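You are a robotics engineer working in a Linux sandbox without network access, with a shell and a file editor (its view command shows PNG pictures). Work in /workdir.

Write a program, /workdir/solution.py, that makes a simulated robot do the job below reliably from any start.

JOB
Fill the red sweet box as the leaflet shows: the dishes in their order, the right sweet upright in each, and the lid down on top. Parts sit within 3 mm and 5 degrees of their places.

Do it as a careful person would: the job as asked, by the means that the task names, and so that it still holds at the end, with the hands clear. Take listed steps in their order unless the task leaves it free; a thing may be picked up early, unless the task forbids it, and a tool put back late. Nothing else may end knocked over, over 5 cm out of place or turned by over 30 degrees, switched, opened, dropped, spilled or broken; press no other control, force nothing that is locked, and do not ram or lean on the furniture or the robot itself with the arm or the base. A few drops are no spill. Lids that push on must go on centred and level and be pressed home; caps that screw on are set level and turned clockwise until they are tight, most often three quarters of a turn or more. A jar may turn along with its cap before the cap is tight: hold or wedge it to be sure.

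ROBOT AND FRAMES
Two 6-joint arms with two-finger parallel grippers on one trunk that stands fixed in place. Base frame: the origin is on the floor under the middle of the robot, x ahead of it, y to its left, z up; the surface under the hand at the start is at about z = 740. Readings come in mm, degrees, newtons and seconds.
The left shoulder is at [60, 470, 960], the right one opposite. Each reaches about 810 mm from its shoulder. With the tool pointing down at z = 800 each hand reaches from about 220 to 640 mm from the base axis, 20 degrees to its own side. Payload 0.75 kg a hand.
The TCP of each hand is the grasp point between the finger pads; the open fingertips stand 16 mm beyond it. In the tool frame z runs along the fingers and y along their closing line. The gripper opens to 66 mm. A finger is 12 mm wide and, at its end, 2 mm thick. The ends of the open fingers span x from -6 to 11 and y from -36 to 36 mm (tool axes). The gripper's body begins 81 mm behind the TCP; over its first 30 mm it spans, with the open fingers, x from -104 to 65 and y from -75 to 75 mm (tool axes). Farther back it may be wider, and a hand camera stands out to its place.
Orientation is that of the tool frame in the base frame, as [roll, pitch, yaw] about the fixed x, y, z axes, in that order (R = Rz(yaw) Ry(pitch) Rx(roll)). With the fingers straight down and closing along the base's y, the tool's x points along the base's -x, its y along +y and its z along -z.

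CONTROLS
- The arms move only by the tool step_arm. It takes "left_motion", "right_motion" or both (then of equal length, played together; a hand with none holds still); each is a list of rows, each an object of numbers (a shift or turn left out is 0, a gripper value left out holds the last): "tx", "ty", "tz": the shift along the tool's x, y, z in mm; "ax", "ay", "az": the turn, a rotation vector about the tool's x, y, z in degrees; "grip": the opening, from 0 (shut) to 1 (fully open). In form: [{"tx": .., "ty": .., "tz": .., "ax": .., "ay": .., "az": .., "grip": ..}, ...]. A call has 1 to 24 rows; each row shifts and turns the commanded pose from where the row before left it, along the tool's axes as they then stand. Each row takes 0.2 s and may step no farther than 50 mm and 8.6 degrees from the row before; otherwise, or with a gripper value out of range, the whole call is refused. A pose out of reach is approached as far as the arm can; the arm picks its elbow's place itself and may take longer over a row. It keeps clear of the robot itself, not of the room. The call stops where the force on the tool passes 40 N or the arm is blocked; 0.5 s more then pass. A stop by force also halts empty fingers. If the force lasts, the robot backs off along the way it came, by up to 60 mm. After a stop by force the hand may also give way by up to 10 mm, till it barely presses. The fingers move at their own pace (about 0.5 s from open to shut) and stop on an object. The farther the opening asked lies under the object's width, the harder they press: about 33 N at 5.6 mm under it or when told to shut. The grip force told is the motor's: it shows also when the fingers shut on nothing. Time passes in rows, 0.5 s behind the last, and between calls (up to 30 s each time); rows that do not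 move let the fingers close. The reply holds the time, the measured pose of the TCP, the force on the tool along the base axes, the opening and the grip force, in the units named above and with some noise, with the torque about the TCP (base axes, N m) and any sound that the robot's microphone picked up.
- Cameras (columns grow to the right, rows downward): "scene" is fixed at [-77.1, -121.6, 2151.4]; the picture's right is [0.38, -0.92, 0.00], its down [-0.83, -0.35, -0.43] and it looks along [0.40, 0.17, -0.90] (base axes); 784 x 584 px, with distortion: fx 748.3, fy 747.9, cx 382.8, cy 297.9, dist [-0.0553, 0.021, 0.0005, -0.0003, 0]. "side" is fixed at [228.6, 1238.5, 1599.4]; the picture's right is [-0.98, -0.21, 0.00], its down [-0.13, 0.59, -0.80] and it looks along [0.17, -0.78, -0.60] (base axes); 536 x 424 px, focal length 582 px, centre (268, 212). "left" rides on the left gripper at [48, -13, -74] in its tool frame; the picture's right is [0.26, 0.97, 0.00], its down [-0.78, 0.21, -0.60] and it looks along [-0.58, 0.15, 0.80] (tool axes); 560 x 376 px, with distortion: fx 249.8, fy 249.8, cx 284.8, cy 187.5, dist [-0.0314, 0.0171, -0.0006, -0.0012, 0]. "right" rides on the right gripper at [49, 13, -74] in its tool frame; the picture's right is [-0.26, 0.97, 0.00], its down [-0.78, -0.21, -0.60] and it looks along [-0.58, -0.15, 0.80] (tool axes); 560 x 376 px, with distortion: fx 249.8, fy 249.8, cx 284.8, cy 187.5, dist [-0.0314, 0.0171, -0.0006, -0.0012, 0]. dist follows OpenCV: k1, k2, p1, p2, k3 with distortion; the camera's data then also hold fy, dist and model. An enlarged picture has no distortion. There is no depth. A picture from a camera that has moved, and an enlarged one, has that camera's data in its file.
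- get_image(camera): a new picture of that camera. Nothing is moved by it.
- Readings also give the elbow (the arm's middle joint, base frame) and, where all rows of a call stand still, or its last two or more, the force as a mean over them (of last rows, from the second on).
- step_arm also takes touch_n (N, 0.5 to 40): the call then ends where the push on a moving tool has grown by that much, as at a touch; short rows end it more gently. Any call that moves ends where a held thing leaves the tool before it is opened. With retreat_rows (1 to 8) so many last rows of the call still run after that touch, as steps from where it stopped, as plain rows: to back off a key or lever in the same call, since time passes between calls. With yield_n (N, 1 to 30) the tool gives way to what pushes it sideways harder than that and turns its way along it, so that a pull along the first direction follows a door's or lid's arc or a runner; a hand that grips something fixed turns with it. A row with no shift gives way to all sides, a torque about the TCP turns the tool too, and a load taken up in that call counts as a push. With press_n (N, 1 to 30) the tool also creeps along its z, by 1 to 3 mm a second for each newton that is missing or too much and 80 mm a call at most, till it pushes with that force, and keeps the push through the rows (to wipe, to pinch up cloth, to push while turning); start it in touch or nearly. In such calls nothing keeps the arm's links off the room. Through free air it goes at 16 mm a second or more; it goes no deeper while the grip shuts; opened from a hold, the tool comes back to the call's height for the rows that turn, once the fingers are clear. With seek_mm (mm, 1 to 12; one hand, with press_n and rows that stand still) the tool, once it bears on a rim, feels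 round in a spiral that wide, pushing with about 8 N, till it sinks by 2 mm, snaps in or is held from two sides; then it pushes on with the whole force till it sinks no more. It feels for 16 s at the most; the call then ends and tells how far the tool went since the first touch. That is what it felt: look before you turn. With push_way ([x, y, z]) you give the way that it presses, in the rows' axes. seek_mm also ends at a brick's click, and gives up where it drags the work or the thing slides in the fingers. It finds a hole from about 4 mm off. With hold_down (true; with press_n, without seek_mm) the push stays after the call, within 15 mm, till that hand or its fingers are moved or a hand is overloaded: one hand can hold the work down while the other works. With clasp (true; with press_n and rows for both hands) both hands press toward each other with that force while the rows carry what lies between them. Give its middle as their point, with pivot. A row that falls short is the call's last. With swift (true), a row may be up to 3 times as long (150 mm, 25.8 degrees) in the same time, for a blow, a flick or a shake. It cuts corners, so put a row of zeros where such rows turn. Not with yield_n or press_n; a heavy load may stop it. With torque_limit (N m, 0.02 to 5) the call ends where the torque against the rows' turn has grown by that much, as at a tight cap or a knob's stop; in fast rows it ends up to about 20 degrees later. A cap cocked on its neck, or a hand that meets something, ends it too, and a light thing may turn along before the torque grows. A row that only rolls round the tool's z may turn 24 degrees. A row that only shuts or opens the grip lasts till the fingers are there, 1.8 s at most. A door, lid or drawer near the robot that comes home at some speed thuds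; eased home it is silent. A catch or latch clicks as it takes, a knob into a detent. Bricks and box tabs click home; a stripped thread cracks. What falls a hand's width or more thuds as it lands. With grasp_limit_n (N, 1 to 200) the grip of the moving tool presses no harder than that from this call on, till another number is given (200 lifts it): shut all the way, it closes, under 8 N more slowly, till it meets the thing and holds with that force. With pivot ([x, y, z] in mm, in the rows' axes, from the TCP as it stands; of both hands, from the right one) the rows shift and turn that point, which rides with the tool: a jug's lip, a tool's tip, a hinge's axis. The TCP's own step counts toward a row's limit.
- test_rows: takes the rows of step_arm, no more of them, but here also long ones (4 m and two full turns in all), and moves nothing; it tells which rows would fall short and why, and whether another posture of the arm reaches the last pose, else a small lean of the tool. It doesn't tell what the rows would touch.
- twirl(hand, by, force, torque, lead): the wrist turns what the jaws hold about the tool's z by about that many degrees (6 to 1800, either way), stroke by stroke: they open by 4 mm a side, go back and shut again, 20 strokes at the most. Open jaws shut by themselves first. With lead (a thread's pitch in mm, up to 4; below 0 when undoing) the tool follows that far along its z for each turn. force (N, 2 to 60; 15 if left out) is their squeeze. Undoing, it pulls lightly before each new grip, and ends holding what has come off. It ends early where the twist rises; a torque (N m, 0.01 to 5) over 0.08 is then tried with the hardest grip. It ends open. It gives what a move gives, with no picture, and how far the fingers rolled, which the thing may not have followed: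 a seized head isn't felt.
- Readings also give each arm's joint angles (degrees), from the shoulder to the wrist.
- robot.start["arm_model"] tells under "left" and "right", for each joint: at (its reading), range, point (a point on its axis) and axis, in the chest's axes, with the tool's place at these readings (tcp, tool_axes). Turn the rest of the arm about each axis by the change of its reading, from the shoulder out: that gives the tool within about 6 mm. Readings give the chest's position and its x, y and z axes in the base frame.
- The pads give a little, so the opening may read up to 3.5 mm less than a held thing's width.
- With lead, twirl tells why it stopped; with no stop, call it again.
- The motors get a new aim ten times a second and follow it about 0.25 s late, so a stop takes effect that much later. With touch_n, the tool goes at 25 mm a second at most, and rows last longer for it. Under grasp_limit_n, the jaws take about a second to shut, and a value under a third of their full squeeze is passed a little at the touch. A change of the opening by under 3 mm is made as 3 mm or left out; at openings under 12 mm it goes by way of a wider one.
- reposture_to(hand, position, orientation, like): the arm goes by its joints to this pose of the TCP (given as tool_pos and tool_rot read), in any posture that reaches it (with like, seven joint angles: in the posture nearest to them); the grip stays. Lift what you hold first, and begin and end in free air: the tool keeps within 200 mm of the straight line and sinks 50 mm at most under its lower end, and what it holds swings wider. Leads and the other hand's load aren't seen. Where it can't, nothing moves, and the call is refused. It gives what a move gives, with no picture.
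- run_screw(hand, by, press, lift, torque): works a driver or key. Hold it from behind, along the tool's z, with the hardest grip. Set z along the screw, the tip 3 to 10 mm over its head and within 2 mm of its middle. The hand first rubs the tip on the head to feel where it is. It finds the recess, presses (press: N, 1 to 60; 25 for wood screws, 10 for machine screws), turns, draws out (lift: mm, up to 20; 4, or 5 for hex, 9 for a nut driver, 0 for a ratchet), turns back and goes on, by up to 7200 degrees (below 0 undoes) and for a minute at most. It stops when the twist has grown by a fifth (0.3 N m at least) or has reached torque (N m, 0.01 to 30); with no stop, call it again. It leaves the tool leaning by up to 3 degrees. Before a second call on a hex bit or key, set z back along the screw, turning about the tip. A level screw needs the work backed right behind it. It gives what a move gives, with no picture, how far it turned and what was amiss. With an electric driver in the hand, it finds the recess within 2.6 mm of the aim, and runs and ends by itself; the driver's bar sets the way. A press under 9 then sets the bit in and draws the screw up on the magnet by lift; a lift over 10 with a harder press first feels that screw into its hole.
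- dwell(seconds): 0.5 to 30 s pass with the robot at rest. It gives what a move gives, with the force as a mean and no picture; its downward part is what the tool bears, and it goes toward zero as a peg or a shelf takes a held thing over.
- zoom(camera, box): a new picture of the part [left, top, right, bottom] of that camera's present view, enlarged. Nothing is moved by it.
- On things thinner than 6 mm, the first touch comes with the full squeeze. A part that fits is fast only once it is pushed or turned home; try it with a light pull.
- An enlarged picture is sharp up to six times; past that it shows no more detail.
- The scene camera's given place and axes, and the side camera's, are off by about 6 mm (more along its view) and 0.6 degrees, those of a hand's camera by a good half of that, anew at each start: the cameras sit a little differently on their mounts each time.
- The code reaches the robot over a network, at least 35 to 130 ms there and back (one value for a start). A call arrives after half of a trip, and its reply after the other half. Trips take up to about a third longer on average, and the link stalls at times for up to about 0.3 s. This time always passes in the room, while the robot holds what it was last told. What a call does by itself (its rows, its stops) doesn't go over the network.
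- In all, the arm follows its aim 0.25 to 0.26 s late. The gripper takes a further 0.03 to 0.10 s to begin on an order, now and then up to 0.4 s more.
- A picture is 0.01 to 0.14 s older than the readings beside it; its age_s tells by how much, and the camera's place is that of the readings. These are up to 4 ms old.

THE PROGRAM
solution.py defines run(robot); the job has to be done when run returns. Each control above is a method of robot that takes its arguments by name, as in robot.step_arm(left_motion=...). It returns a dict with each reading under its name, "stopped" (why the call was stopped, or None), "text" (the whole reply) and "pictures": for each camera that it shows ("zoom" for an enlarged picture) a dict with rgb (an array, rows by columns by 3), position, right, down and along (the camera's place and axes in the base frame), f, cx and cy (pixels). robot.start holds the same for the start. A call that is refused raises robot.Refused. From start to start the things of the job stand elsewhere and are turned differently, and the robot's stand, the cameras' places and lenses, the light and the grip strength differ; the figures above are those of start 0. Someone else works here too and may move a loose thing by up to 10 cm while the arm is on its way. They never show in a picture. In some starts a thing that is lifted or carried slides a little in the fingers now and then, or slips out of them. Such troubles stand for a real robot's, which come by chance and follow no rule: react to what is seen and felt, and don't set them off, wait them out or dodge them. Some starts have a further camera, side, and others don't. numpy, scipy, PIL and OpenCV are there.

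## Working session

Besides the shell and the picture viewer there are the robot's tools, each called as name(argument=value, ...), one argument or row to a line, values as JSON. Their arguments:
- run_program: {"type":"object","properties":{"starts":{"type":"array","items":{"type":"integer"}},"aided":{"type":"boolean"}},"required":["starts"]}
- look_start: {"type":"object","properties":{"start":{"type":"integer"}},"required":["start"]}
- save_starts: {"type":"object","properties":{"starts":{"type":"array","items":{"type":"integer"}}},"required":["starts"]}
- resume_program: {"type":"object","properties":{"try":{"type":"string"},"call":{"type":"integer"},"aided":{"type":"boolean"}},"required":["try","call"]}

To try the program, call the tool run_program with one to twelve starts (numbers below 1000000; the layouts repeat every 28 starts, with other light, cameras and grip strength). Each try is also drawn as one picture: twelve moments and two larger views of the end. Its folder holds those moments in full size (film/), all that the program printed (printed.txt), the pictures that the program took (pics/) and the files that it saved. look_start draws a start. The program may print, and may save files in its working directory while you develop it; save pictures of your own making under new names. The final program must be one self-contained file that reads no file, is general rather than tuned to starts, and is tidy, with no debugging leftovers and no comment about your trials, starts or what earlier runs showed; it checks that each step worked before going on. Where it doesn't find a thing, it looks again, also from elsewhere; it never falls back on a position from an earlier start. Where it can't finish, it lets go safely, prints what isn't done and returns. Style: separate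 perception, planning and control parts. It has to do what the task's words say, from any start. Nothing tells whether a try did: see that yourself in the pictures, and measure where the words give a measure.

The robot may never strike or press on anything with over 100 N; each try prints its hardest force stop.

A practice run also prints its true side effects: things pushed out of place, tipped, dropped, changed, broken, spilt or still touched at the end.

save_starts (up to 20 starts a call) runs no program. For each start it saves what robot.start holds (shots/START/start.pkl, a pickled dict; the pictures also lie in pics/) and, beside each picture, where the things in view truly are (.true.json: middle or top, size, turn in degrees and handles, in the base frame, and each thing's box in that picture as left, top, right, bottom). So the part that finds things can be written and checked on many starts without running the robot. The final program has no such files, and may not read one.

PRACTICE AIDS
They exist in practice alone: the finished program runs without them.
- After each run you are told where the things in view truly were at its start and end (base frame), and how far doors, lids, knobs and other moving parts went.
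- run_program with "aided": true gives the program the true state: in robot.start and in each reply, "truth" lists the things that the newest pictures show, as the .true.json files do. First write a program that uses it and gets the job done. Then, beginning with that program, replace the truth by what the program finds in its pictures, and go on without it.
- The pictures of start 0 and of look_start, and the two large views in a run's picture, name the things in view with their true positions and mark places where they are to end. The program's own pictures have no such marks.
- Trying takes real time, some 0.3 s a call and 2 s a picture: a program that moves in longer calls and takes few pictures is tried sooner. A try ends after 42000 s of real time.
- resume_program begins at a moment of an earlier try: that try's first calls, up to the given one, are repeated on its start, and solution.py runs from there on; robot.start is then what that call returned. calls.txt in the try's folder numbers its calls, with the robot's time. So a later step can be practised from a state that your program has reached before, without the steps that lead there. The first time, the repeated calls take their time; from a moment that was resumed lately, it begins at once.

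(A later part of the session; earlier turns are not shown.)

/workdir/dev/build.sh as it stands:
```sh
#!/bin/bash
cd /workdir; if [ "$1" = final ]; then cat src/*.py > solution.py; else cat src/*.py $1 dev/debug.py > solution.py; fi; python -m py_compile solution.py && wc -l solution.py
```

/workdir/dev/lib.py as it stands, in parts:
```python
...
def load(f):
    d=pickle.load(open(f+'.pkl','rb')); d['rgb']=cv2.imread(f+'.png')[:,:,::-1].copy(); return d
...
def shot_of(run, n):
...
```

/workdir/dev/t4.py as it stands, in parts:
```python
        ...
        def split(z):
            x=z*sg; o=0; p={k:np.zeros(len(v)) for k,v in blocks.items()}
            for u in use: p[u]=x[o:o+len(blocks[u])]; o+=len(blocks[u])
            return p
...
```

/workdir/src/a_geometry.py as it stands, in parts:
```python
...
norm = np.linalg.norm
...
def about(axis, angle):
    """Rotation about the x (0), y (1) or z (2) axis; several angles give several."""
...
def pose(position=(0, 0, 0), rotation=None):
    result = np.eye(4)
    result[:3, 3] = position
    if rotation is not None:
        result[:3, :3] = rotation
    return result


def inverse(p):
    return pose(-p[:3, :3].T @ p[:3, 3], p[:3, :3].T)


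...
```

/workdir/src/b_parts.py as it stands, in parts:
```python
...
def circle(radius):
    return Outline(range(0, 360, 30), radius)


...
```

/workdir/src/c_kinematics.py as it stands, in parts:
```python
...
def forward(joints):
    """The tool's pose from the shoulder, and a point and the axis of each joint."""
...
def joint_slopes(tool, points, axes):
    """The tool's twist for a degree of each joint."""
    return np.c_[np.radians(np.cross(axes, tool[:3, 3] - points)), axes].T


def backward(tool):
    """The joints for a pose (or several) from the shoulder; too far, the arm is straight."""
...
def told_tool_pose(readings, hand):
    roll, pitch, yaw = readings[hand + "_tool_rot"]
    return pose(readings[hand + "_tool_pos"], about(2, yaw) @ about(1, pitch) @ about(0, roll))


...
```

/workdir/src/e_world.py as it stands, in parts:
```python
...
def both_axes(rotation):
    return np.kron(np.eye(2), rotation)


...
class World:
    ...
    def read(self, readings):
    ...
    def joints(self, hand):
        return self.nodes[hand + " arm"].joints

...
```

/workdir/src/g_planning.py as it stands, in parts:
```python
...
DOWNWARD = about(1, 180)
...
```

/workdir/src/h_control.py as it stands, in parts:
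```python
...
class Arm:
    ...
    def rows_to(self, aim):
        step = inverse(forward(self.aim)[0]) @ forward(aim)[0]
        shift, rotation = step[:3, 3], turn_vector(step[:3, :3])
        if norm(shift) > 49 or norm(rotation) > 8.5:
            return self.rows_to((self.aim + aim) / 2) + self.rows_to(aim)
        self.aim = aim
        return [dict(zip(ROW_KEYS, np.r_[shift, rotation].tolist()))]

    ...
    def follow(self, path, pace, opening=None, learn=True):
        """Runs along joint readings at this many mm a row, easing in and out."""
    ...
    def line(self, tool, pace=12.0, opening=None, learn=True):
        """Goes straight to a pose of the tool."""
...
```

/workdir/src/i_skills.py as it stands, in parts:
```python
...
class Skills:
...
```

View /workdir/dev/m1.png

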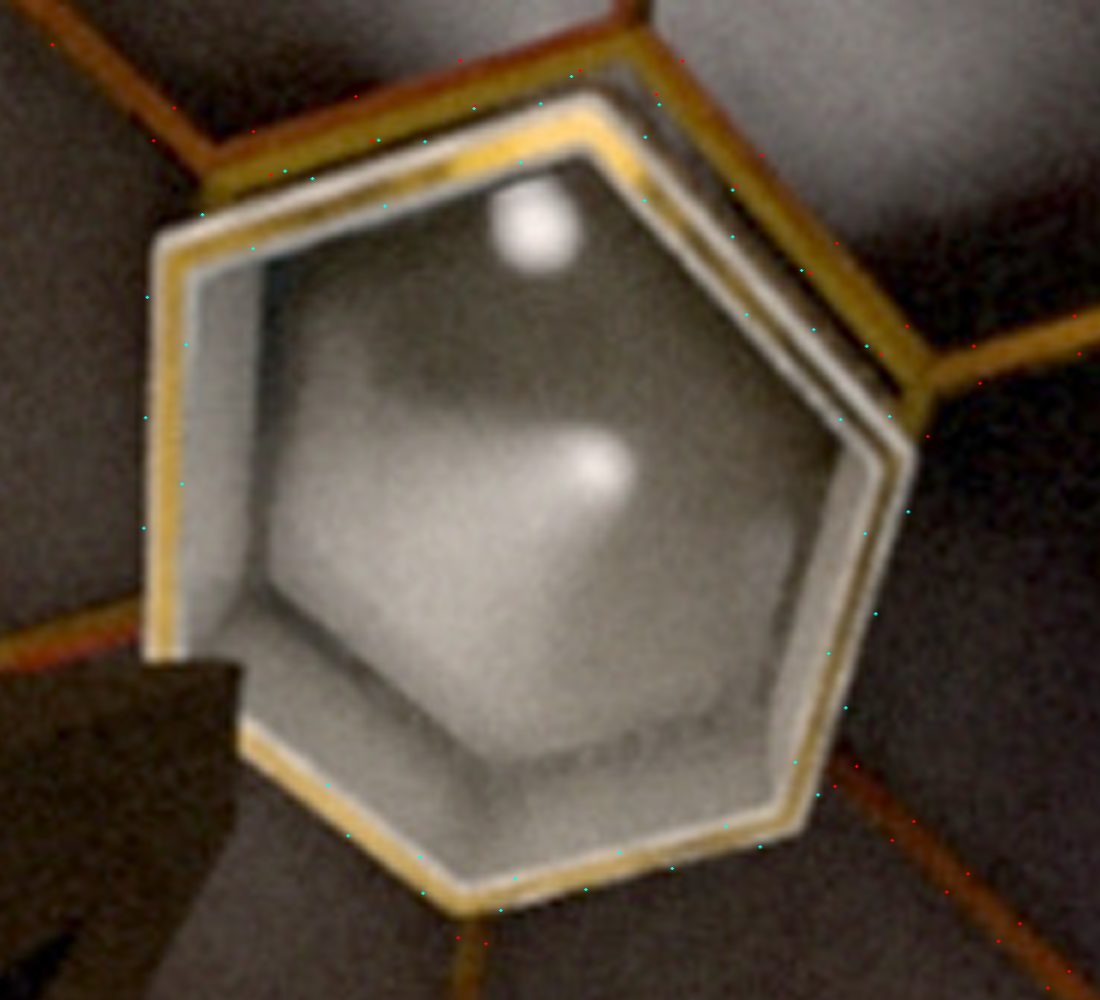

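```bash
cd /workdir/dev && cat > t16.py <<'EOF'
from lib import *
M=pickle.load(open('/workdir/runs/008_start12/moves.pkl','rb'))
prev={}
for i,m in enumerate(M[12:52]):
    h=m['hand']; creep=m['q0']-prev.get(h,m['q0']); prev[h]=m['q']
    print(f"{m['t']:6.1f} p{m['pace']:2.0f}",'creep',creep[[0,1,2,4]],'want',(m['want']-m['q0'])[[0,1,2,4]],'miss',(m['q']-m['want'])[[0,1,2,4]],'aim-q',(m['aim']-m['q'])[[0,1,2,4]])
for n in (36,39,42,43,48):
    s=shot_of('008',n); r=s.meta['read']; T=told_tool_pose(r,'left'); print(n,(inverse(T)@s.view.told_pose)[:3,3])
EOF
python t16.py | sed 's/  */ /g'; sed -n 85,95p ../runs/008_start12/calls.txt | cut -c1-200
```

```text
 78.0 p40 creep [0. 0. 0. 0.] want [ 44.08 -21.06 43.1 -28.33] miss [-0.22 0.08 0.63 -0.28] aim-q [ 0.55 -1.53 -0.27 -0.12]
 81.9 p40 creep [0. 0. 0. 0.] want [-61.72 23.92 -32.64 13.92] miss [-0.45 -0.31 -0.01 0.14] aim-q [ 0.03 0.26 -0.25 -0.12]
 83.9 p12 creep [0. 0. 0. 0.] want [ 0.45 4.58 1.22 -5.66] miss [ 0.2 0. -0.75 0.34] aim-q [ 0.47 0.26 0.6 -0.52]
 84.8 p12 creep [0. 0. 0. 0.] want [-0.21 0.01 0.74 -0.33] miss [ 0.18 -0.03 -0.28 0.18] aim-q [-0.15 -0.56 0.88 -0.7 ]
 86.3 p12 creep [0. 0. 0. 0.] want [-0.21 1.59 0.31 -1.77] miss [ 0.24 0.14 0.02 -0.38] aim-q [-0.38 0.12 0.81 -0.28]
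 87.1 p12 creep [0. 0. 0. 0.] want [-0.24 -0.14 -0.03 0.38] miss [-0.07 -0.12 -0.23 0.53] aim-q [-0.24 -1.38 0.08 -0.54]
 87.9 p12 creep [0. 0. 0. 0.] want [ 0.07 0.12 0.23 -0.53] miss [-0.03 0.24 -0.31 0.24] aim-q [ 0.44 -0.11 1.15 -0.73]
 92.3 p 8 creep [ 0.04 0.03 0.09 -0.22] want [ 4.94 -13.08 26.2 -13.08] miss [-0.3 -0.21 0.71 -0.95] aim-q [ 0.74 -1.23 0.39 0.24]
 94.8 p12 creep [ 0.01 -0.26 0.11 0.34] want [ 0.01 -4.44 -0.44 4.91] miss [ 0.02 -0.18 0.2 -0.33] aim-q [ 0.07 -1.26 -0.08 -0.09]
 96.4 p12 creep [0. 0. 0. 0.] want [ 0.02 -2.94 -0.74 3.69] miss [ 0. -0.26 0.25 -0.02] aim-q [ 0.44 -1. -0.3 -0.08]
 98.5 p40 creep [0. 0. 0. 0.] want [-13.82 -6.96 9.98 -2.46] miss [ 0.14 -0.38 0.41 -0.29] aim-q [-0.39 -0.63 0.54 -0.26]
 100.5 p12 creep [0. 0. 0. 0.] want [ 0.03 6.21 1.13 -7.19] miss [ 0.06 -0.17 0.01 -0.08] aim-q [ 0.3 0.51 0.53 -0.18]
 101.5 p12 creep [0. 0. 0. 0.] want [-0.23 -0.06 0.31 -0.14] miss [-0.26 0.12 0.02 -0.05] aim-q [-0.13 -0.73 0.51 -0.13]
 102.9 p12 creep [0. 0. 0. 0.] want [ 0.25 2.82 0.22 -3.13] miss [-0.03 0.07 -0.07 0.1 ] aim-q [ 0.41 0.43 0.59 -0.24]
 105.9 p12 creep [ 0.01 0.01 0.11 -0.21] want [ 0.03 -7.13 -1.1 8.25] miss [-0.03 0.1 -0.67 0.34] aim-q [ 0.44 -0.86 0.23 -0.36]
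 108.3 p28 creep [0. 0. 0. 0.] want [ 10.65 21.7 -40.85 26.51] miss [ 0.23 0.58 0.06 -0.29] aim-q [ 0.2 -0.19 0.15 -0. ]
 110.2 p12 creep [0. 0. 0. 0.] want [ 0.8 -2.04 6.04 -8.6 ] miss [-0.27 0.37 0.19 -0.27] aim-q [ 0.47 -1.47 0.41 0.04]
 111.3 p12 creep [0. 0. 0. 0.] want [ 0.28 -0.38 -0.15 0.21] miss [-0.08 0.21 -0.54 0.68] aim-q [ 0.51 -1.68 0.68 -0.59]
 112.9 p12 creep [0. 0. 0. 0.] want [ 0.08 2.24 1.23 -3.82] miss [-0.08 -0.34 -0.11 0.09] aim-q [ 0.57 0.07 0.72 -0.46]
 113.7 p12 creep [0. 0. 0. 0.] want [ 0.08 0.34 0.13 -0.11] miss [-0.06 -0.19 0.16 -0.32] aim-q [ 0.61 0.25 0.55 -0.14]
 114.5 p12 creep [0. 0. 0. 0.] want [ 0.06 0.19 -0.16 0.32] miss [ 0.03 0.1 0.28 -0.01] aim-q [ 0.56 0.11 0.2 -0.11]
 115.3 p12 creep [0. 0. 0. 0.] want [-0.03 -0.1 -0.28 0.01] miss [-0.04 0.21 -0.03 0.1 ] aim-q [-0.03 -1.72 0.24 -0.27]
 116.1 p12 creep [0. 0. 0. 0.] want [ 0.04 -0.21 0.03 -0.1 ] miss [-0.02 0.07 -0.11 0.2 ] aim-q [ 0.59 -1.78 0.67 -0.43]
 117.3 p12 creep [0. 0. 0. 0.] want [ 0.12 -0.14 1.02 -1.64] miss [ 0.09 0.03 -0.31 -0.06] aim-q [ 0.5 -1.8 0.96 -0.35]
 118.1 p12 creep [0. 0. 0. 0.] want [-0.09 -0.04 0.31 0.05] miss [ 0.07 -0.33 0.58 -0.48] aim-q [-0.12 -1.46 0.34 0.34]
 118.9 p12 creep [0. 0. 0. 0.] want [-0.07 0.33 -0.58 0.47] miss [0.06 0.08 0.36 0.24] aim-q [-0.17 0.14 -0.25 0.08]
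 119.7 p12 creep [0. 0. 0. 0.] want [-0.06 -0.08 -0.36 -0.24] miss [-0.01 -0.04 -0.02 -0.07] aim-q [-0.14 -1.5 -0.2 -0.31]
 120.5 p12 creep [0. 0. 0. 0.] want [0.01 0.03 0.02 0.07] miss [-0.02 -0.08 0.56 -0.1 ] aim-q [ 0.19 0.23 -0.19 0.22]
 121.9 p 4 creep [0. 0. 0. 0.] want [ 0.01 1.03 -0.44 -0.98] miss [-0.01 0.34 -0.71 0.56] aim-q [ 0.18 -0.12 0.36 -0.86]
 124.5 p12 creep [ 0. 0.03 0.03 -0.97] want [ 0.01 -3.05 -0.61 3.67] miss [ 0.02 -0.01 -0.32 0.42] aim-q [ 0.16 -1.48 -0.03 -0.21]
 126.1 p12 creep [0. 0. 0. 0.] want [-0.02 -2.16 -1.2 3.38] miss [-0.02 0.32 -0.63 0.4 ] aim-q [-0.12 -1.8 0.53 -0.6 ]
 127.3 p40 creep [0. 0. 0. 0.] want [ 1.01 -3.16 3.51 -1.92] miss [-0.03 -0.11 -0.63 -0.4 ] aim-q [ 0.53 -1.67 1.08 -0.33]
 129.6 p12 creep [0. 0. 0. 0.] want [ 0.12 4.33 2.24 -5.3 ] miss [ 0.06 -0.06 0.44 -0.26] aim-q [ 0.46 0.18 0.62 -0.22]
 131.2 p12 creep [0. 0. 0. 0.] want [-0.19 2.46 -0.4 -1.83] miss [-0.01 0.03 0.32 -0.14] aim-q [-0.14 0.15 0. -0.15]
 132.3 p12 creep [0. 0. 0. 0.] want [ 0.01 -0.03 -0.31 0.12] miss [-0.03 -0.27 -0.08 0.26] aim-q [ 0.2 -1.4 0.09 -0.35]
 133.1 p12 creep [0. 0. 0. 0.] want [ 0.03 0.27 0.08 -0.27] miss [-0.1 -0.09 0.3 -0.01] aim-q [ 0.58 0.25 0.36 -0.32]
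 133.9 p12 creep [0. 0. 0. 0.] want [ 0.1 0.09 -0.3 0. ] miss [-0.06 0.2 -0.4 0.41] aim-q [ 0.63 0.04 0.41 -0.68]
 136.8 p12 creep [ 0.01 -0.01 0.02 -0.11] want [ 0.02 -5.13 -1.5 6.62] miss [ 0.22 -0.01 0.71 -0.38] aim-q [ 0.39 -1.45 -0.34 0.16]
 138.1 p28 creep [0. 0. 0. 0.] want [ 0.2 -1.11 1.93 -2.95] miss [-0.03 0.03 -0.32 0.09] aim-q [ 0.46 -1.49 0.51 -0.22]
 139.8 p12 creep [0. 0. 0. 0.] want [ 0.21 1.07 1.65 -3.26] miss [-0.1 0.11 -0.3 0.35] aim-q [ 0.56 -0.04 0.79 -0.57]
36 [ 49.58 -12.79 -74.8 ]
39 [ 49.75 -12.86 -74.59]
42 [ 49.78 -12.72 -74.41]
43 [ 49.38 -13.01 -74.75]
48 [ 49.71 -12.58 -74.39]
85 116.1 s get_image
86 117.3 s step_arm
87 118.1 s step_arm
88 118.9 s step_arm
89 119.7 s step_arm
90 120.5 s step_arm
91 121.9 s step_arm
92 122.9 s step_arm
93 124.5 s step_arm
94 126.1 s step_arm
95 126.1 s get_image
```

```bash
cd /workdir && cat > dev/x.py <<'EOF'
import pickle
def run(robot):
    s=Skills(robot); w=s.world; arm=s.arms['left']; R=[]
    q=backward(pose((400,-250,-90),about(2,-32)@DOWNWARD))
    arm.follow([q],30)
    def go(tag,aims):
        rows=[r for a in aims for r in arm.rows_to(a)]
        r=robot.step_arm(left_motion=rows); w.read(r)
        R.append(dict(tag=tag,aim=arm.aim.copy(),q=w.joints('left').copy(),F=r['left_ft_force'],M=r['left_moment'],t=r['t'],ja=r['left_joint angles']))
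    for j,st in ((2,.2),(1,.25),(4,.15)):
        for d in [1]*9+[-1]*14+[1]*12:
            go(f'j{j}',[arm.aim+np.eye(6)[j]*st*d])
    for d in [1,-1,1,-1,1,-1]:
        go('flip1',[arm.aim+np.eye(6)[1]*-1.5*d])
    for k in range(6): go('still',[arm.aim])
    v=np.array([.15,.25,-.2,.1,.15,.1])
    for d in [1]*9+[-1]*14+[1]*12: go('all',[arm.aim+v*d])
    pickle.dump(R,open('stairs.pkl','wb'))
EOF
dev/build.sh dev/x.py
```

```text
1778 solution.py
```

run_program(
  starts=[12],
  aided=true,
)

```text
start 12: the program ran to its end; ended at 123 s after 156 calls; force stops 0; side effects: none; picture: runs/009_start12/film.png
truly, at the start (base frame, mm): lacquer sweet box middle [506.0, 48.0, 748.0], turned -68.0 degrees; white centre dish middle [314.0, 143.0, 753.0], turned -79.0 degrees; pink fan dish middle [427.0, 417.0, 753.0], turned -87.0 degrees; yellow fan dish middle [304.0, 277.0, 753.0], turned 166.0 degrees; green fan dish middle [563.0, 276.0, 753.0], turned -44.0 degrees; blue fan dish middle [353.0, 528.0, 753.0], turned 158.0 degrees; orange fan dish middle [427.0, 291.0, 753.0], turned -80.0 degrees; purple fan dish middle [542.0, 485.0, 753.0], turned 68.0 degrees; small mooncake middle [389.0, -225.0, 755.0], turned -78.0 degrees; green tea cake middle [349.0, -34.0, 755.0], turned -78.0 degrees; taro cake middle [391.0, -453.0, 749.0], turned -26.0 degrees; red foil sweet middle [320.0, 16.0, 756.0], turned -74.0 degrees; sesame ball middle [558.0, -463.0, 753.0], turned -21.0 degrees; almond cake middle [412.0, -150.0, 752.0], turned -79.0 degrees; peach bun middle [341.0, -100.0, 760.0], turned 146.0 degrees; sweet box lid middle [582.0, -239.0, 770.0], turned -79.0 degrees
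truly, at the end (base frame, mm): lacquer sweet box middle [506.0, 48.0, 748.0], turned -68.0 degrees; white centre dish middle [314.0, 143.0, 753.0], turned -79.0 degrees; pink fan dish middle [427.0, 417.0, 753.0], turned -87.0 degrees; yellow fan dish middle [304.0, 277.0, 753.0], turned 166.0 degrees; green fan dish middle [563.0, 276.0, 753.0], turned -44.0 degrees; blue fan dish middle [353.0, 528.0, 753.0], turned 158.0 degrees; orange fan dish middle [427.0, 291.0, 753.0], turned -80.0 degrees; purple fan dish middle [542.0, 485.0, 753.0], turned 68.0 degrees; small mooncake middle [389.0, -225.0, 755.0], turned -78.0 degrees; green tea cake middle [349.0, -34.0, 755.0], turned -78.0 degrees; taro cake middle [391.0, -453.0, 749.0], turned -26.0 degrees; red foil sweet middle [320.0, 16.0, 756.0], turned -74.0 degrees; sesame ball middle [558.0, -463.0, 753.0], turned -21.0 degrees; almond cake middle [412.0, -150.0, 752.0], turned -79.0 degrees; peach bun middle [341.0, -100.0, 760.0], turned 146.0 degrees; sweet box lid middle [582.0, -239.0, 770.0], turned -79.0 degrees
```

```bash
cd /workdir/dev && cat > plot.py <<'EOF'
import numpy as np, cv2
COL=[(200,0,0),(0,0,220),(0,150,0),(160,0,160),(0,140,200),(90,90,90)]
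def panel(series,title='',w=1200,h=170,x=None,dots=False):
    im=np.full((h,w,3),255,np.uint8); ys=[np.asarray(s,float) for s in series]
    lo=min(np.nanmin(y) for y in ys); hi=max(np.nanmax(y) for y in ys)+1e-9
    xs=[np.arange(len(y)) if x is None else np.asarray(x,float) for y in ys]; x0=min(a.min() for a in xs); x1=max(a.max() for a in xs)+1e-9
    Y=lambda v:(h-10-(v-lo)/(hi-lo)*(h-24))
    if lo<0<hi: cv2.line(im,(50,int(Y(0))),(w,int(Y(0))),(200,200,200),1)
    for k,(a,y) in enumerate(zip(xs,ys)):
        P=np.c_[50+(a-x0)/(x1-x0)*(w-60),Y(y)].astype(np.int32)
        if not dots: cv2.polylines(im,[P],False,COL[k%6],1,cv2.LINE_AA)
        for p in P: cv2.circle(im,tuple(int(v) for v in p),2,COL[k%6],-1)
    for t,p in ((f'{hi:.2f}',(0,18)),(f'{lo:.2f}',(0,h-6)),(title+f' x {x0:.1f}..{x1:.1f}',(60,11))): cv2.putText(im,t,p,0,.4,(0,0,0),1,cv2.LINE_AA)
    im[-1]=0
    return im
def save(panels): cv2.imwrite('/workdir/dev/m1.png',np.vstack(panels))
EOF
cat > t17.py <<'EOF'
from lib import *
from plot import *
R=pickle.load(open('/workdir/runs/009_start12/stairs.pkl','rb'))
A=np.array([r['aim'] for r in R]); Q=np.array([r['q'] for r in R])
T=[]
for r in R:
    J=joint_slopes(*forward(r['q'])); T.append(J[:3].T@np.array(r['F'])/1000*180/np.pi+J[3:].T@np.array(r['M']))
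T=np.array(T); P=[]
for j in (1,2,4):
    P.append(panel([A[:,j]-A[0,j],Q[:,j]-A[0,j]],f'joint {j+1} aim(blue) q(red)'))
    k=np.polyfit(T[:,j],(A-Q)[:,j],1); print(j,k)
    P.append(panel([(A-Q)[:,j],np.polyval(k,T[:,j])],f'joint {j+1} aim-q (blue), from torque (red)',h=150))
save(P)
EOF
python t17.py
```

```text
1 [-0.36 -0.24]
2 [-0.27  0.27]
4 [-0.11 -0.17]
```

View /workdir/dev/m1.png

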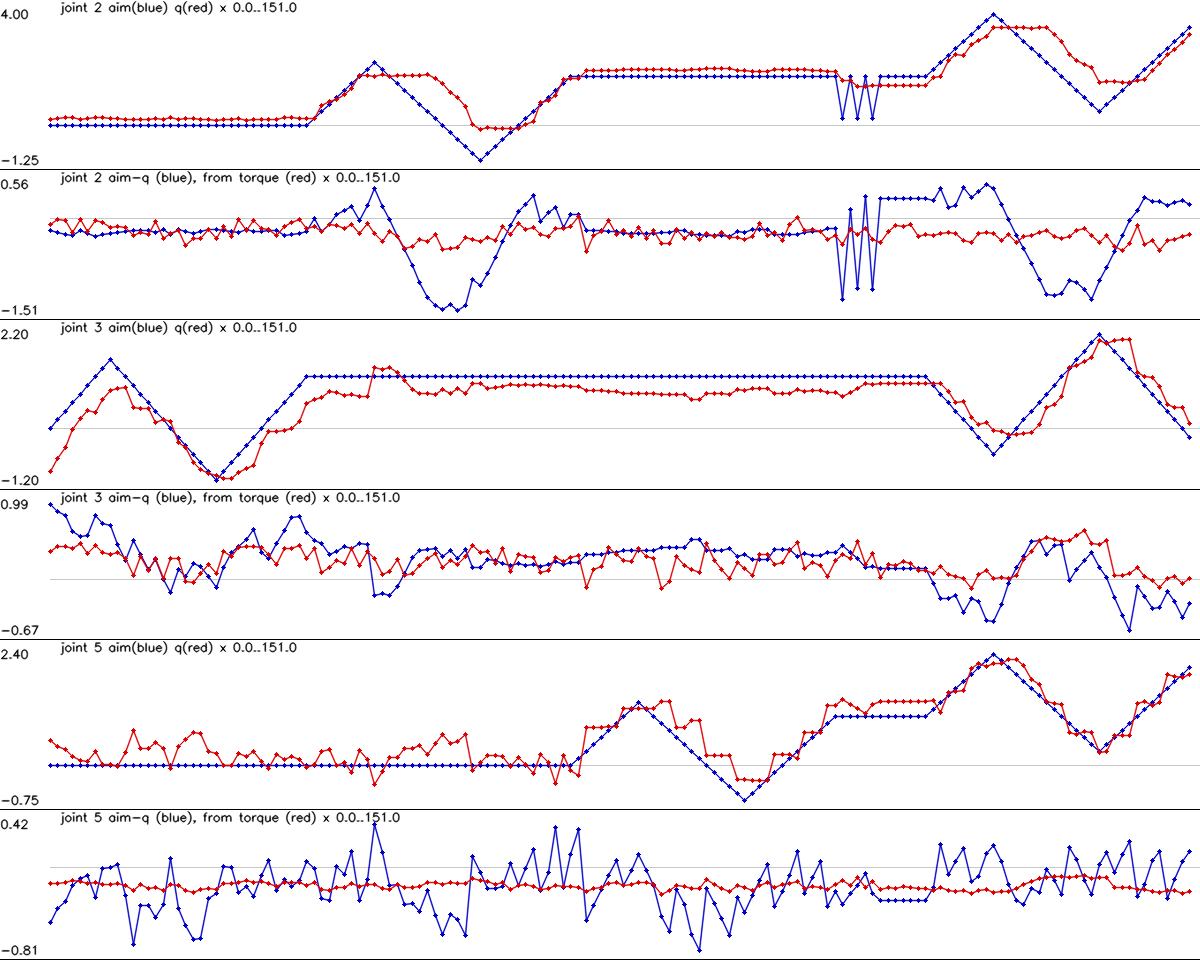

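```bash
cd /workdir && cat > dev/x.py <<'EOF'
import pickle
def run(robot):
    s=Skills(robot); w=s.world; arm=s.arms['left']; R=[]
    q=backward(pose((400,-250,-90),about(2,-32)@DOWNWARD))
    arm.follow([q],30)
    def go(tag,aims):
        rows=[r for a in aims for r in arm.rows_to(a)]
        r=robot.step_arm(left_motion=rows); w.read(r)
        R.append(dict(tag=tag,aim=arm.aim.copy(),q=w.joints('left').copy(),F=r['left_ft_force'],M=r['left_moment'],t=r['t'],ja=r['left_joint angles']))
    v=np.array([.15,.25,-.2,.1,.15,.0]); E=np.eye(6)
    for tag,wig in (('none',[]),('roll2',[E[5]*2]),('roll.7x3',[E[5]*.7,E[5]*0,E[5]*.7]),('still3',[E[5]*0]*3),('roll8',[E[5]*8])):
        for d in [1]*9+[-1]*18+[1]*9:
            a=arm.aim+v*d; go(tag,[a+x for x in wig]+[a])
    pickle.dump(R,open('stairs.pkl','wb'))
EOF
dev/build.sh dev/x.py
cat > dev/t17.py <<'EOF'
from lib import *
from plot import *
R=pickle.load(open(sorted(glob.glob('/workdir/runs/*/stairs.pkl'))[-1],'rb'))
A=np.array([r['aim'] for r in R]); Q=np.array([r['q'] for r in R])
P=[panel([(A-Q)[:,j]],f'joint {j+1} aim-q',h=150) for j in range(6)]
save(P); print(np.diff([r['t'] for r in R])[::9])
EOF
```

```text
1774 solution.py
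```

run_program(
  starts=[12],
  aided=true,
)

```text
start 12: the program ran to its end; ended at 203 s after 184 calls; force stops 0; side effects: none; picture: runs/010_start12/film.png
truly, at the start (base frame, mm): lacquer sweet box middle [506.0, 48.0, 748.0], turned -68.0 degrees; white centre dish middle [314.0, 143.0, 753.0], turned -79.0 degrees; pink fan dish middle [427.0, 417.0, 753.0], turned -87.0 degrees; yellow fan dish middle [304.0, 277.0, 753.0], turned 166.0 degrees; green fan dish middle [563.0, 276.0, 753.0], turned -44.0 degrees; blue fan dish middle [353.0, 528.0, 753.0], turned 158.0 degrees; orange fan dish middle [427.0, 291.0, 753.0], turned -80.0 degrees; purple fan dish middle [542.0, 485.0, 753.0], turned 68.0 degrees; small mooncake middle [389.0, -225.0, 755.0], turned -78.0 degrees; green tea cake middle [349.0, -34.0, 755.0], turned -78.0 degrees; taro cake middle [391.0, -453.0, 749.0], turned -26.0 degrees; red foil sweet middle [320.0, 16.0, 756.0], turned -74.0 degrees; sesame ball middle [558.0, -463.0, 753.0], turned -21.0 degrees; almond cake middle [412.0, -150.0, 752.0], turned -79.0 degrees; peach bun middle [341.0, -100.0, 760.0], turned 146.0 degrees; sweet box lid middle [582.0, -239.0, 770.0], turned -79.0 degrees
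truly, at the end (base frame, mm): lacquer sweet box middle [506.0, 48.0, 748.0], turned -68.0 degrees; white centre dish middle [314.0, 143.0, 753.0], turned -79.0 degrees; pink fan dish middle [427.0, 417.0, 753.0], turned -87.0 degrees; yellow fan dish middle [304.0, 277.0, 753.0], turned 166.0 degrees; green fan dish middle [563.0, 276.0, 753.0], turned -44.0 degrees; blue fan dish middle [353.0, 528.0, 753.0], turned 158.0 degrees; orange fan dish middle [427.0, 291.0, 753.0], turned -80.0 degrees; purple fan dish middle [542.0, 485.0, 753.0], turned 68.0 degrees; small mooncake middle [389.0, -225.0, 755.0], turned -78.0 degrees; green tea cake middle [349.0, -34.0, 755.0], turned -78.0 degrees; taro cake middle [391.0, -453.0, 749.0], turned -26.0 degrees; red foil sweet middle [320.0, 16.0, 756.0], turned -74.0 degrees; sesame ball middle [558.0, -463.0, 753.0], turned -21.0 degrees; almond cake middle [412.0, -150.0, 752.0], turned -79.0 degrees; peach bun middle [341.0, -100.0, 760.0], turned 146.0 degrees; sweet box lid middle [582.0, -239.0, 770.0], turned -79.0 degrees
```

```bash
cd /workdir/dev && python t17.py
```

```text
[0.8 0.8 0.8 0.8 0.9 1.  1.  1.  1.4 1.4 1.4 1.4 1.4 1.4 1.3 1.4 1.  1.  1.  1. ]
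```

View /workdir/dev/m1.png

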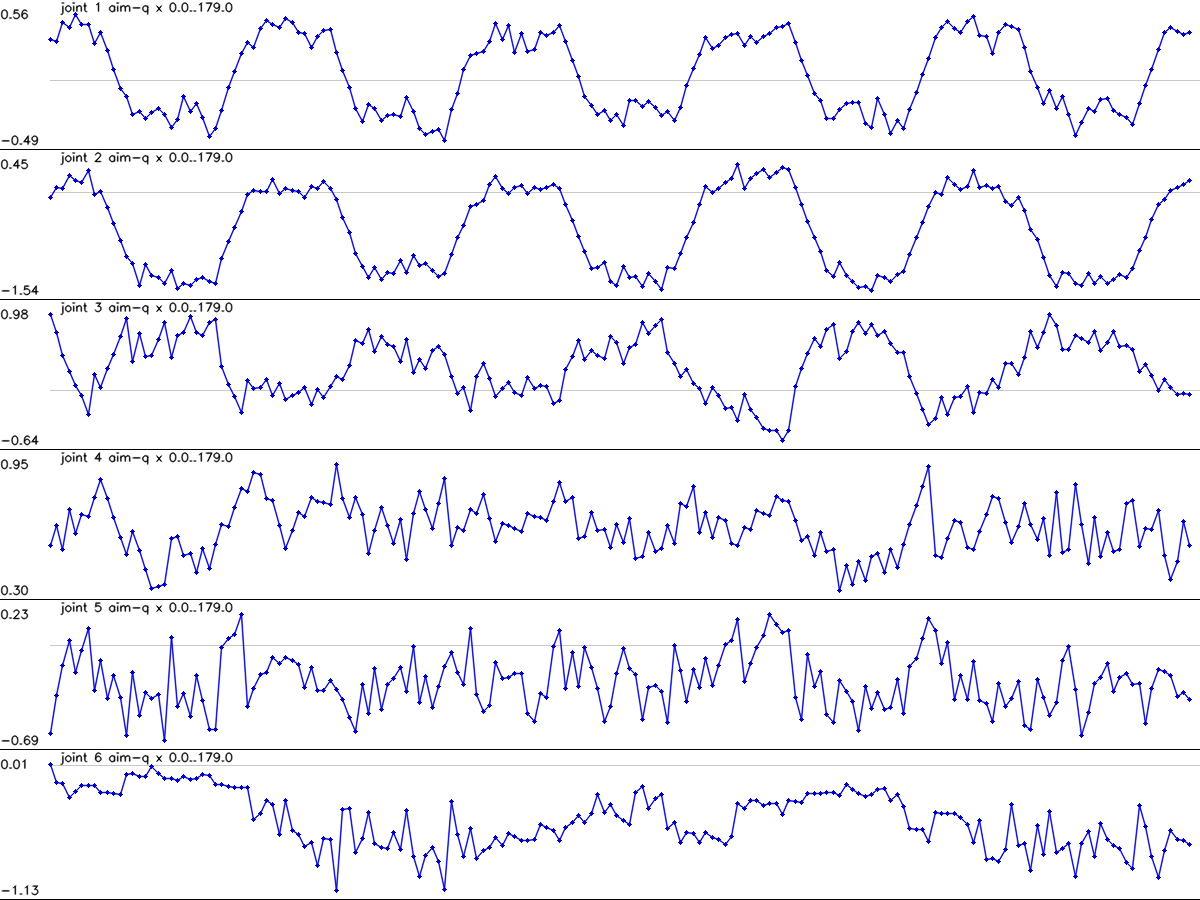

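```bash
cd /workdir/dev && cat > t18.py <<'EOF'
from lib import *
from plot import *
from scipy.optimize import least_squares
R=pickle.load(open('/workdir/runs/010_start12/stairs.pkl','rb'))
A=np.array([r['aim'] for r in R]); Q=np.array([r['q'] for r in R])
def play(a,q0,o,b):
    q=[];x=q0
    for v in a: x=np.clip(x,v-o-abs(b),v-o+abs(b)); q.append(x)
    return np.array(q)
E=[];mv=[]
for j in range(6):
    r=least_squares(lambda p:play(A[:,j],Q[0,j],*p)-Q[:,j],[(A-Q)[:,j].mean(),.2]); E.append(-r.fun); print(j,r.x,r.fun.std())
    mv.append(np.r_[0,np.abs(np.diff(play(A[:,j],Q[0,j],*r.x)))]>1e-6)
E=np.array(E).T; mv=np.array(mv)[:3].all(0)
J=joint_slopes(*forward(Q.mean(0))); Rz=both_axes(about(2,32)); C=E@J.T@Rz.T
print('all moving: cart sd',C[mv].std(0)); print(np.corrcoef(E[mv].T))
k=mv[1:]&mv[:-1]; print('autocorr',np.array([np.corrcoef(C[1:,j][k],C[:-1,j][k])[0,1] for j in range(6)]))
for i in range(5): print(R[36*i]['tag'],C[36*i:36*i+36][mv[36*i:36*i+36]].std(0))
save([panel([C[:,j],np.where(mv,C[:,j],0)],'rad tan z rx ry rz'.split()[j],h=130,dots=True) for j in range(5)])
EOF
python t18.py
```

```text
0 [0.05 0.35] 0.0825481614630566
1 [-0.6  0.7] 0.12178411175055827
2 [0.28 0.34] 0.1917841880501587
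3 [0.62 0.06] 0.12315849920046702
4 [-0.26  0.08] 0.18558564977121136
5 [-0.53  0.03] 0.25305645282472156
all moving: cart sd [0.62 0.68 0.56 0.11 0.14 0.22]
[[ 1.    0.04 -0.01 -0.33  0.23  0.29]
 [ 0.04  1.   -0.85  0.08  0.53 -0.07]
 [-0.01 -0.85  1.   -0.14 -0.71  0.08]
 [-0.33  0.08 -0.14  1.    0.14 -0.5 ]
 [ 0.23  0.53 -0.71  0.14  1.   -0.  ]
 [ 0.29 -0.07  0.08 -0.5  -0.    1.  ]]
autocorr [0.56 0.44 0.37 0.54 0.21 0.79]
none [0.54 0.74 0.56 0.12 0.16 0.12]
roll2 [0.52 0.53 0.55 0.11 0.11 0.09]
roll.7x3 [0.64 0.79 0.44 0.07 0.14 0.12]
still3 [0.63 0.64 0.66 0.09 0.14 0.1 ]
roll8 [0.59 0.61 0.52 0.13 0.14 0.1 ]
```

```bash
cd /workdir/dev && cat >> t18.py <<'EOF'
C=E@J.T
X=C.reshape(5,36,6)
for j in range(6): print(j,np.corrcoef(X[:,:,j])[np.triu_indices(5,1)])
save([panel(list(X[:,:,j]),'x y z rx ry rz'.split()[j],h=150,w=900) for j in range(5)])
R=pickle.load(open('/workdir/runs/009_start12/stairs.pkl','rb'))
for r in R[69:96]: print(r['aim'][4].round(2),r['q']-R[69]['q'])
EOF
python t18.py | tail -33
```

```text
0 [-0.11  0.22 -0.09 -0.2   0.11 -0.09  0.12 -0.08  0.2  -0.41]
1 [ 0.15  0.08  0.14 -0.13  0.11  0.27  0.36  0.54  0.58  0.47]
2 [-0.32  0.08  0.09  0.11 -0.15 -0.16 -0.25 -0.18  0.44 -0.13]
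3 [-0.09  0.19  0.42 -0.41  0.18 -0.11  0.34  0.22  0.15  0.09]
4 [ 0.1  -0.23 -0.19 -0.2  -0.06 -0.35 -0.01 -0.07  0.1   0.03]
5 [ 0.15  0.03  0.04 -0.07  0.05 -0.15  0.13  0.5  -0.16 -0.2 ]
65.44 [0. 0. 0. 0. 0. 0.]
65.59 [-0.   0.  -0.  -0.  -0.1  0. ]
65.74 [-0.03  0.26 -0.11  0.01  0.94 -0.04]
65.89 [-0.03  0.26 -0.11  0.01  0.94 -0.04]
66.04 [-0.03  0.26 -0.11  0.01  0.94 -0.04]
66.19 [-0.02  0.28 -0.13  0.01  0.96 -0.04]
66.34 [-0.02  0.28 -0.13  0.01  0.96 -0.04]
66.49 [-0.    0.31 -0.16  0.02  1.35 -0.02]
66.64 [-0.    0.31 -0.16  0.02  1.35 -0.02]
66.79 [-0.    0.31 -0.16  0.02  1.35 -0.02]
66.64 [-0.    0.31 -0.16  0.02  1.35 -0.02]
66.49 [-0.    0.31 -0.16  0.02  1.35 -0.02]
66.34 [ 0.    0.29 -0.2   0.02  1.5  -0.02]
66.19 [ 0.    0.29 -0.2   0.02  1.5  -0.02]
66.04 [-0.02  0.27 -0.2   0.12  0.94 -0.08]
65.89 [-0.02  0.27 -0.2   0.12  0.94 -0.08]
65.74 [-0.02  0.33 -0.31  0.12  1.08 -0.08]
65.59 [-0.02  0.33 -0.31  0.12  1.08 -0.08]
65.44 [-0.02  0.34 -0.17  0.11  0.33 -0.07]
65.29 [-0.02  0.34 -0.17  0.11  0.33 -0.07]
65.14 [-0.02  0.34 -0.17  0.11  0.33 -0.07]
64.99 [-0.02  0.35 -0.19  0.    0.34 -0.02]
64.84 [-0.02  0.27 -0.09  0.11 -0.18 -0.07]
64.69 [-0.02  0.29 -0.11  0.11 -0.18 -0.06]
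64.84 [-0.02  0.24 -0.05  0.11 -0.2  -0.06]
64.99 [-0.02  0.24 -0.05  0.11 -0.2  -0.06]
65.14 [-0.02  0.24 -0.05  0.11 -0.2  -0.06]
```

View /workdir/dev/m1.png

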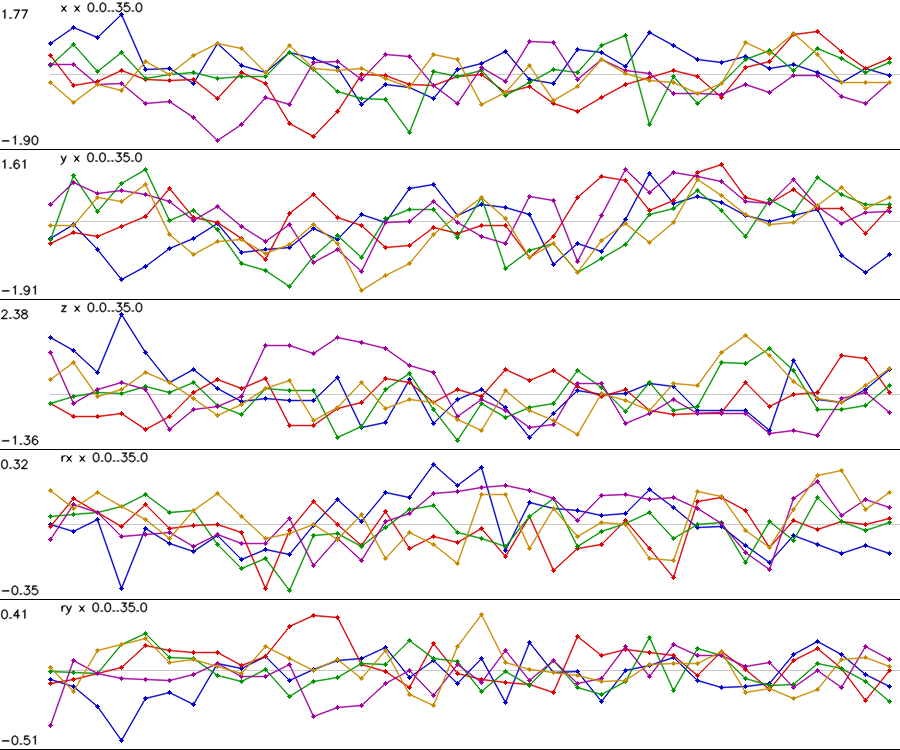

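```bash
cd /workdir/dev && cat > t19.py <<'EOF'
from lib import *
rng=np.random.default_rng(0)
B=np.array([.35,.7,.4,.08,.08,.05]); SD=np.array([.6,.6,.6,.12,.12,.12]); N=3000
def sim(r,ways_of,tries=5,tol=.8):
    q0=backward(pose((r,0,-190),DOWNWARD)); J=joint_slopes(*forward(q0)); Ji=np.linalg.inv(J); js=np.sqrt((Ji**2)@SD**2)
    n=rng.normal(size=(N,6))*SD; q=(rng.normal(size=(N,6))*SD*2.5)@Ji.T
    Bh=B+rng.normal(size=(N,6))*B*.1; bias=(rng.normal(size=(N,6))*SD*.6)@Ji.T
    def move(q,n,want,ticks,act):
        d=want-q; lead=Bh*ways_of(d,js)+bias; q1=q.copy(); n=n*.65+rng.normal(size=(N,6))*SD*.76
        for k in range(ticks):
            n=n*.935+rng.normal(size=(N,6))*SD*.355
            a=q+d*min(1,(k+1)/(ticks-1))+lead+n@Ji.T; q1=np.clip(q1,a-B,a+B)
        return np.where(act[:,None],q1,q),n
    used=0
    for t in range(tries):
        act=norm((q@J.T)[:,:3]*(1,1,.5),axis=1)>tol; used+=act.mean(); q,n=move(q,n,0*q,2,act)
    e=norm((q@J.T)[:,:2],axis=1)
    want=Ji@(0,0,-9,0,0,0); q,n=move(q,n,want,8,np.ones(N,bool)); c=(q-want)@J.T
    return np.r_[used,np.percentile(e,(50,95)),c[:,:3].std(0)]
for name,f in [('sign',lambda d,js:np.sign(d))]+[(f'lin{k}',lambda d,js,k=k:np.clip(d/js/k,-1,1)) for k in (.5,1,1.5,2.5)]+[(f'dead{k}',lambda d,js,k=k:np.sign(d)*(abs(d)>k*js)) for k in (.4,.8)]:
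    print(f'{name:8}',*[sim(r,f) for r in (300,470,570)])
EOF
python t19.py
```

```text
sign     [2.16 0.51 0.87 0.96 0.65 0.84] [2.32 0.51 1.02 1.05 0.67 1.13] [2.53 0.52 1.28 1.34 0.69 1.67]
lin0.5   [2.14 0.51 0.9  0.82 0.53 0.83] [2.25 0.51 0.94 0.89 0.55 1.11] [2.4  0.5  1.05 1.07 0.52 1.56]
lin1     [2.2  0.54 1.03 0.81 0.49 0.85] [2.35 0.54 1.11 0.85 0.54 1.13] [2.56 0.51 1.18 0.91 0.52 1.43]
lin1.5   [2.49 0.57 1.3  0.85 0.51 0.87] [2.63 0.56 1.33 0.87 0.56 1.14] [2.84 0.56 1.38 0.88 0.57 1.43]
lin2.5   [3.   0.65 1.77 0.97 0.58 0.89] [3.24 0.67 1.68 0.93 0.67 1.14] [3.4  0.68 1.72 0.93 0.71 1.41]
dead0.4  [2.19 0.52 1.02 0.91 0.53 0.86] [2.3  0.51 1.06 0.94 0.56 1.14] [2.49 0.5  1.11 1.06 0.55 1.54]
dead0.8  [2.38 0.56 1.41 0.96 0.56 0.88] [2.58 0.55 1.36 0.95 0.57 1.18] [2.75 0.55 1.43 1.   0.56 1.47]
```

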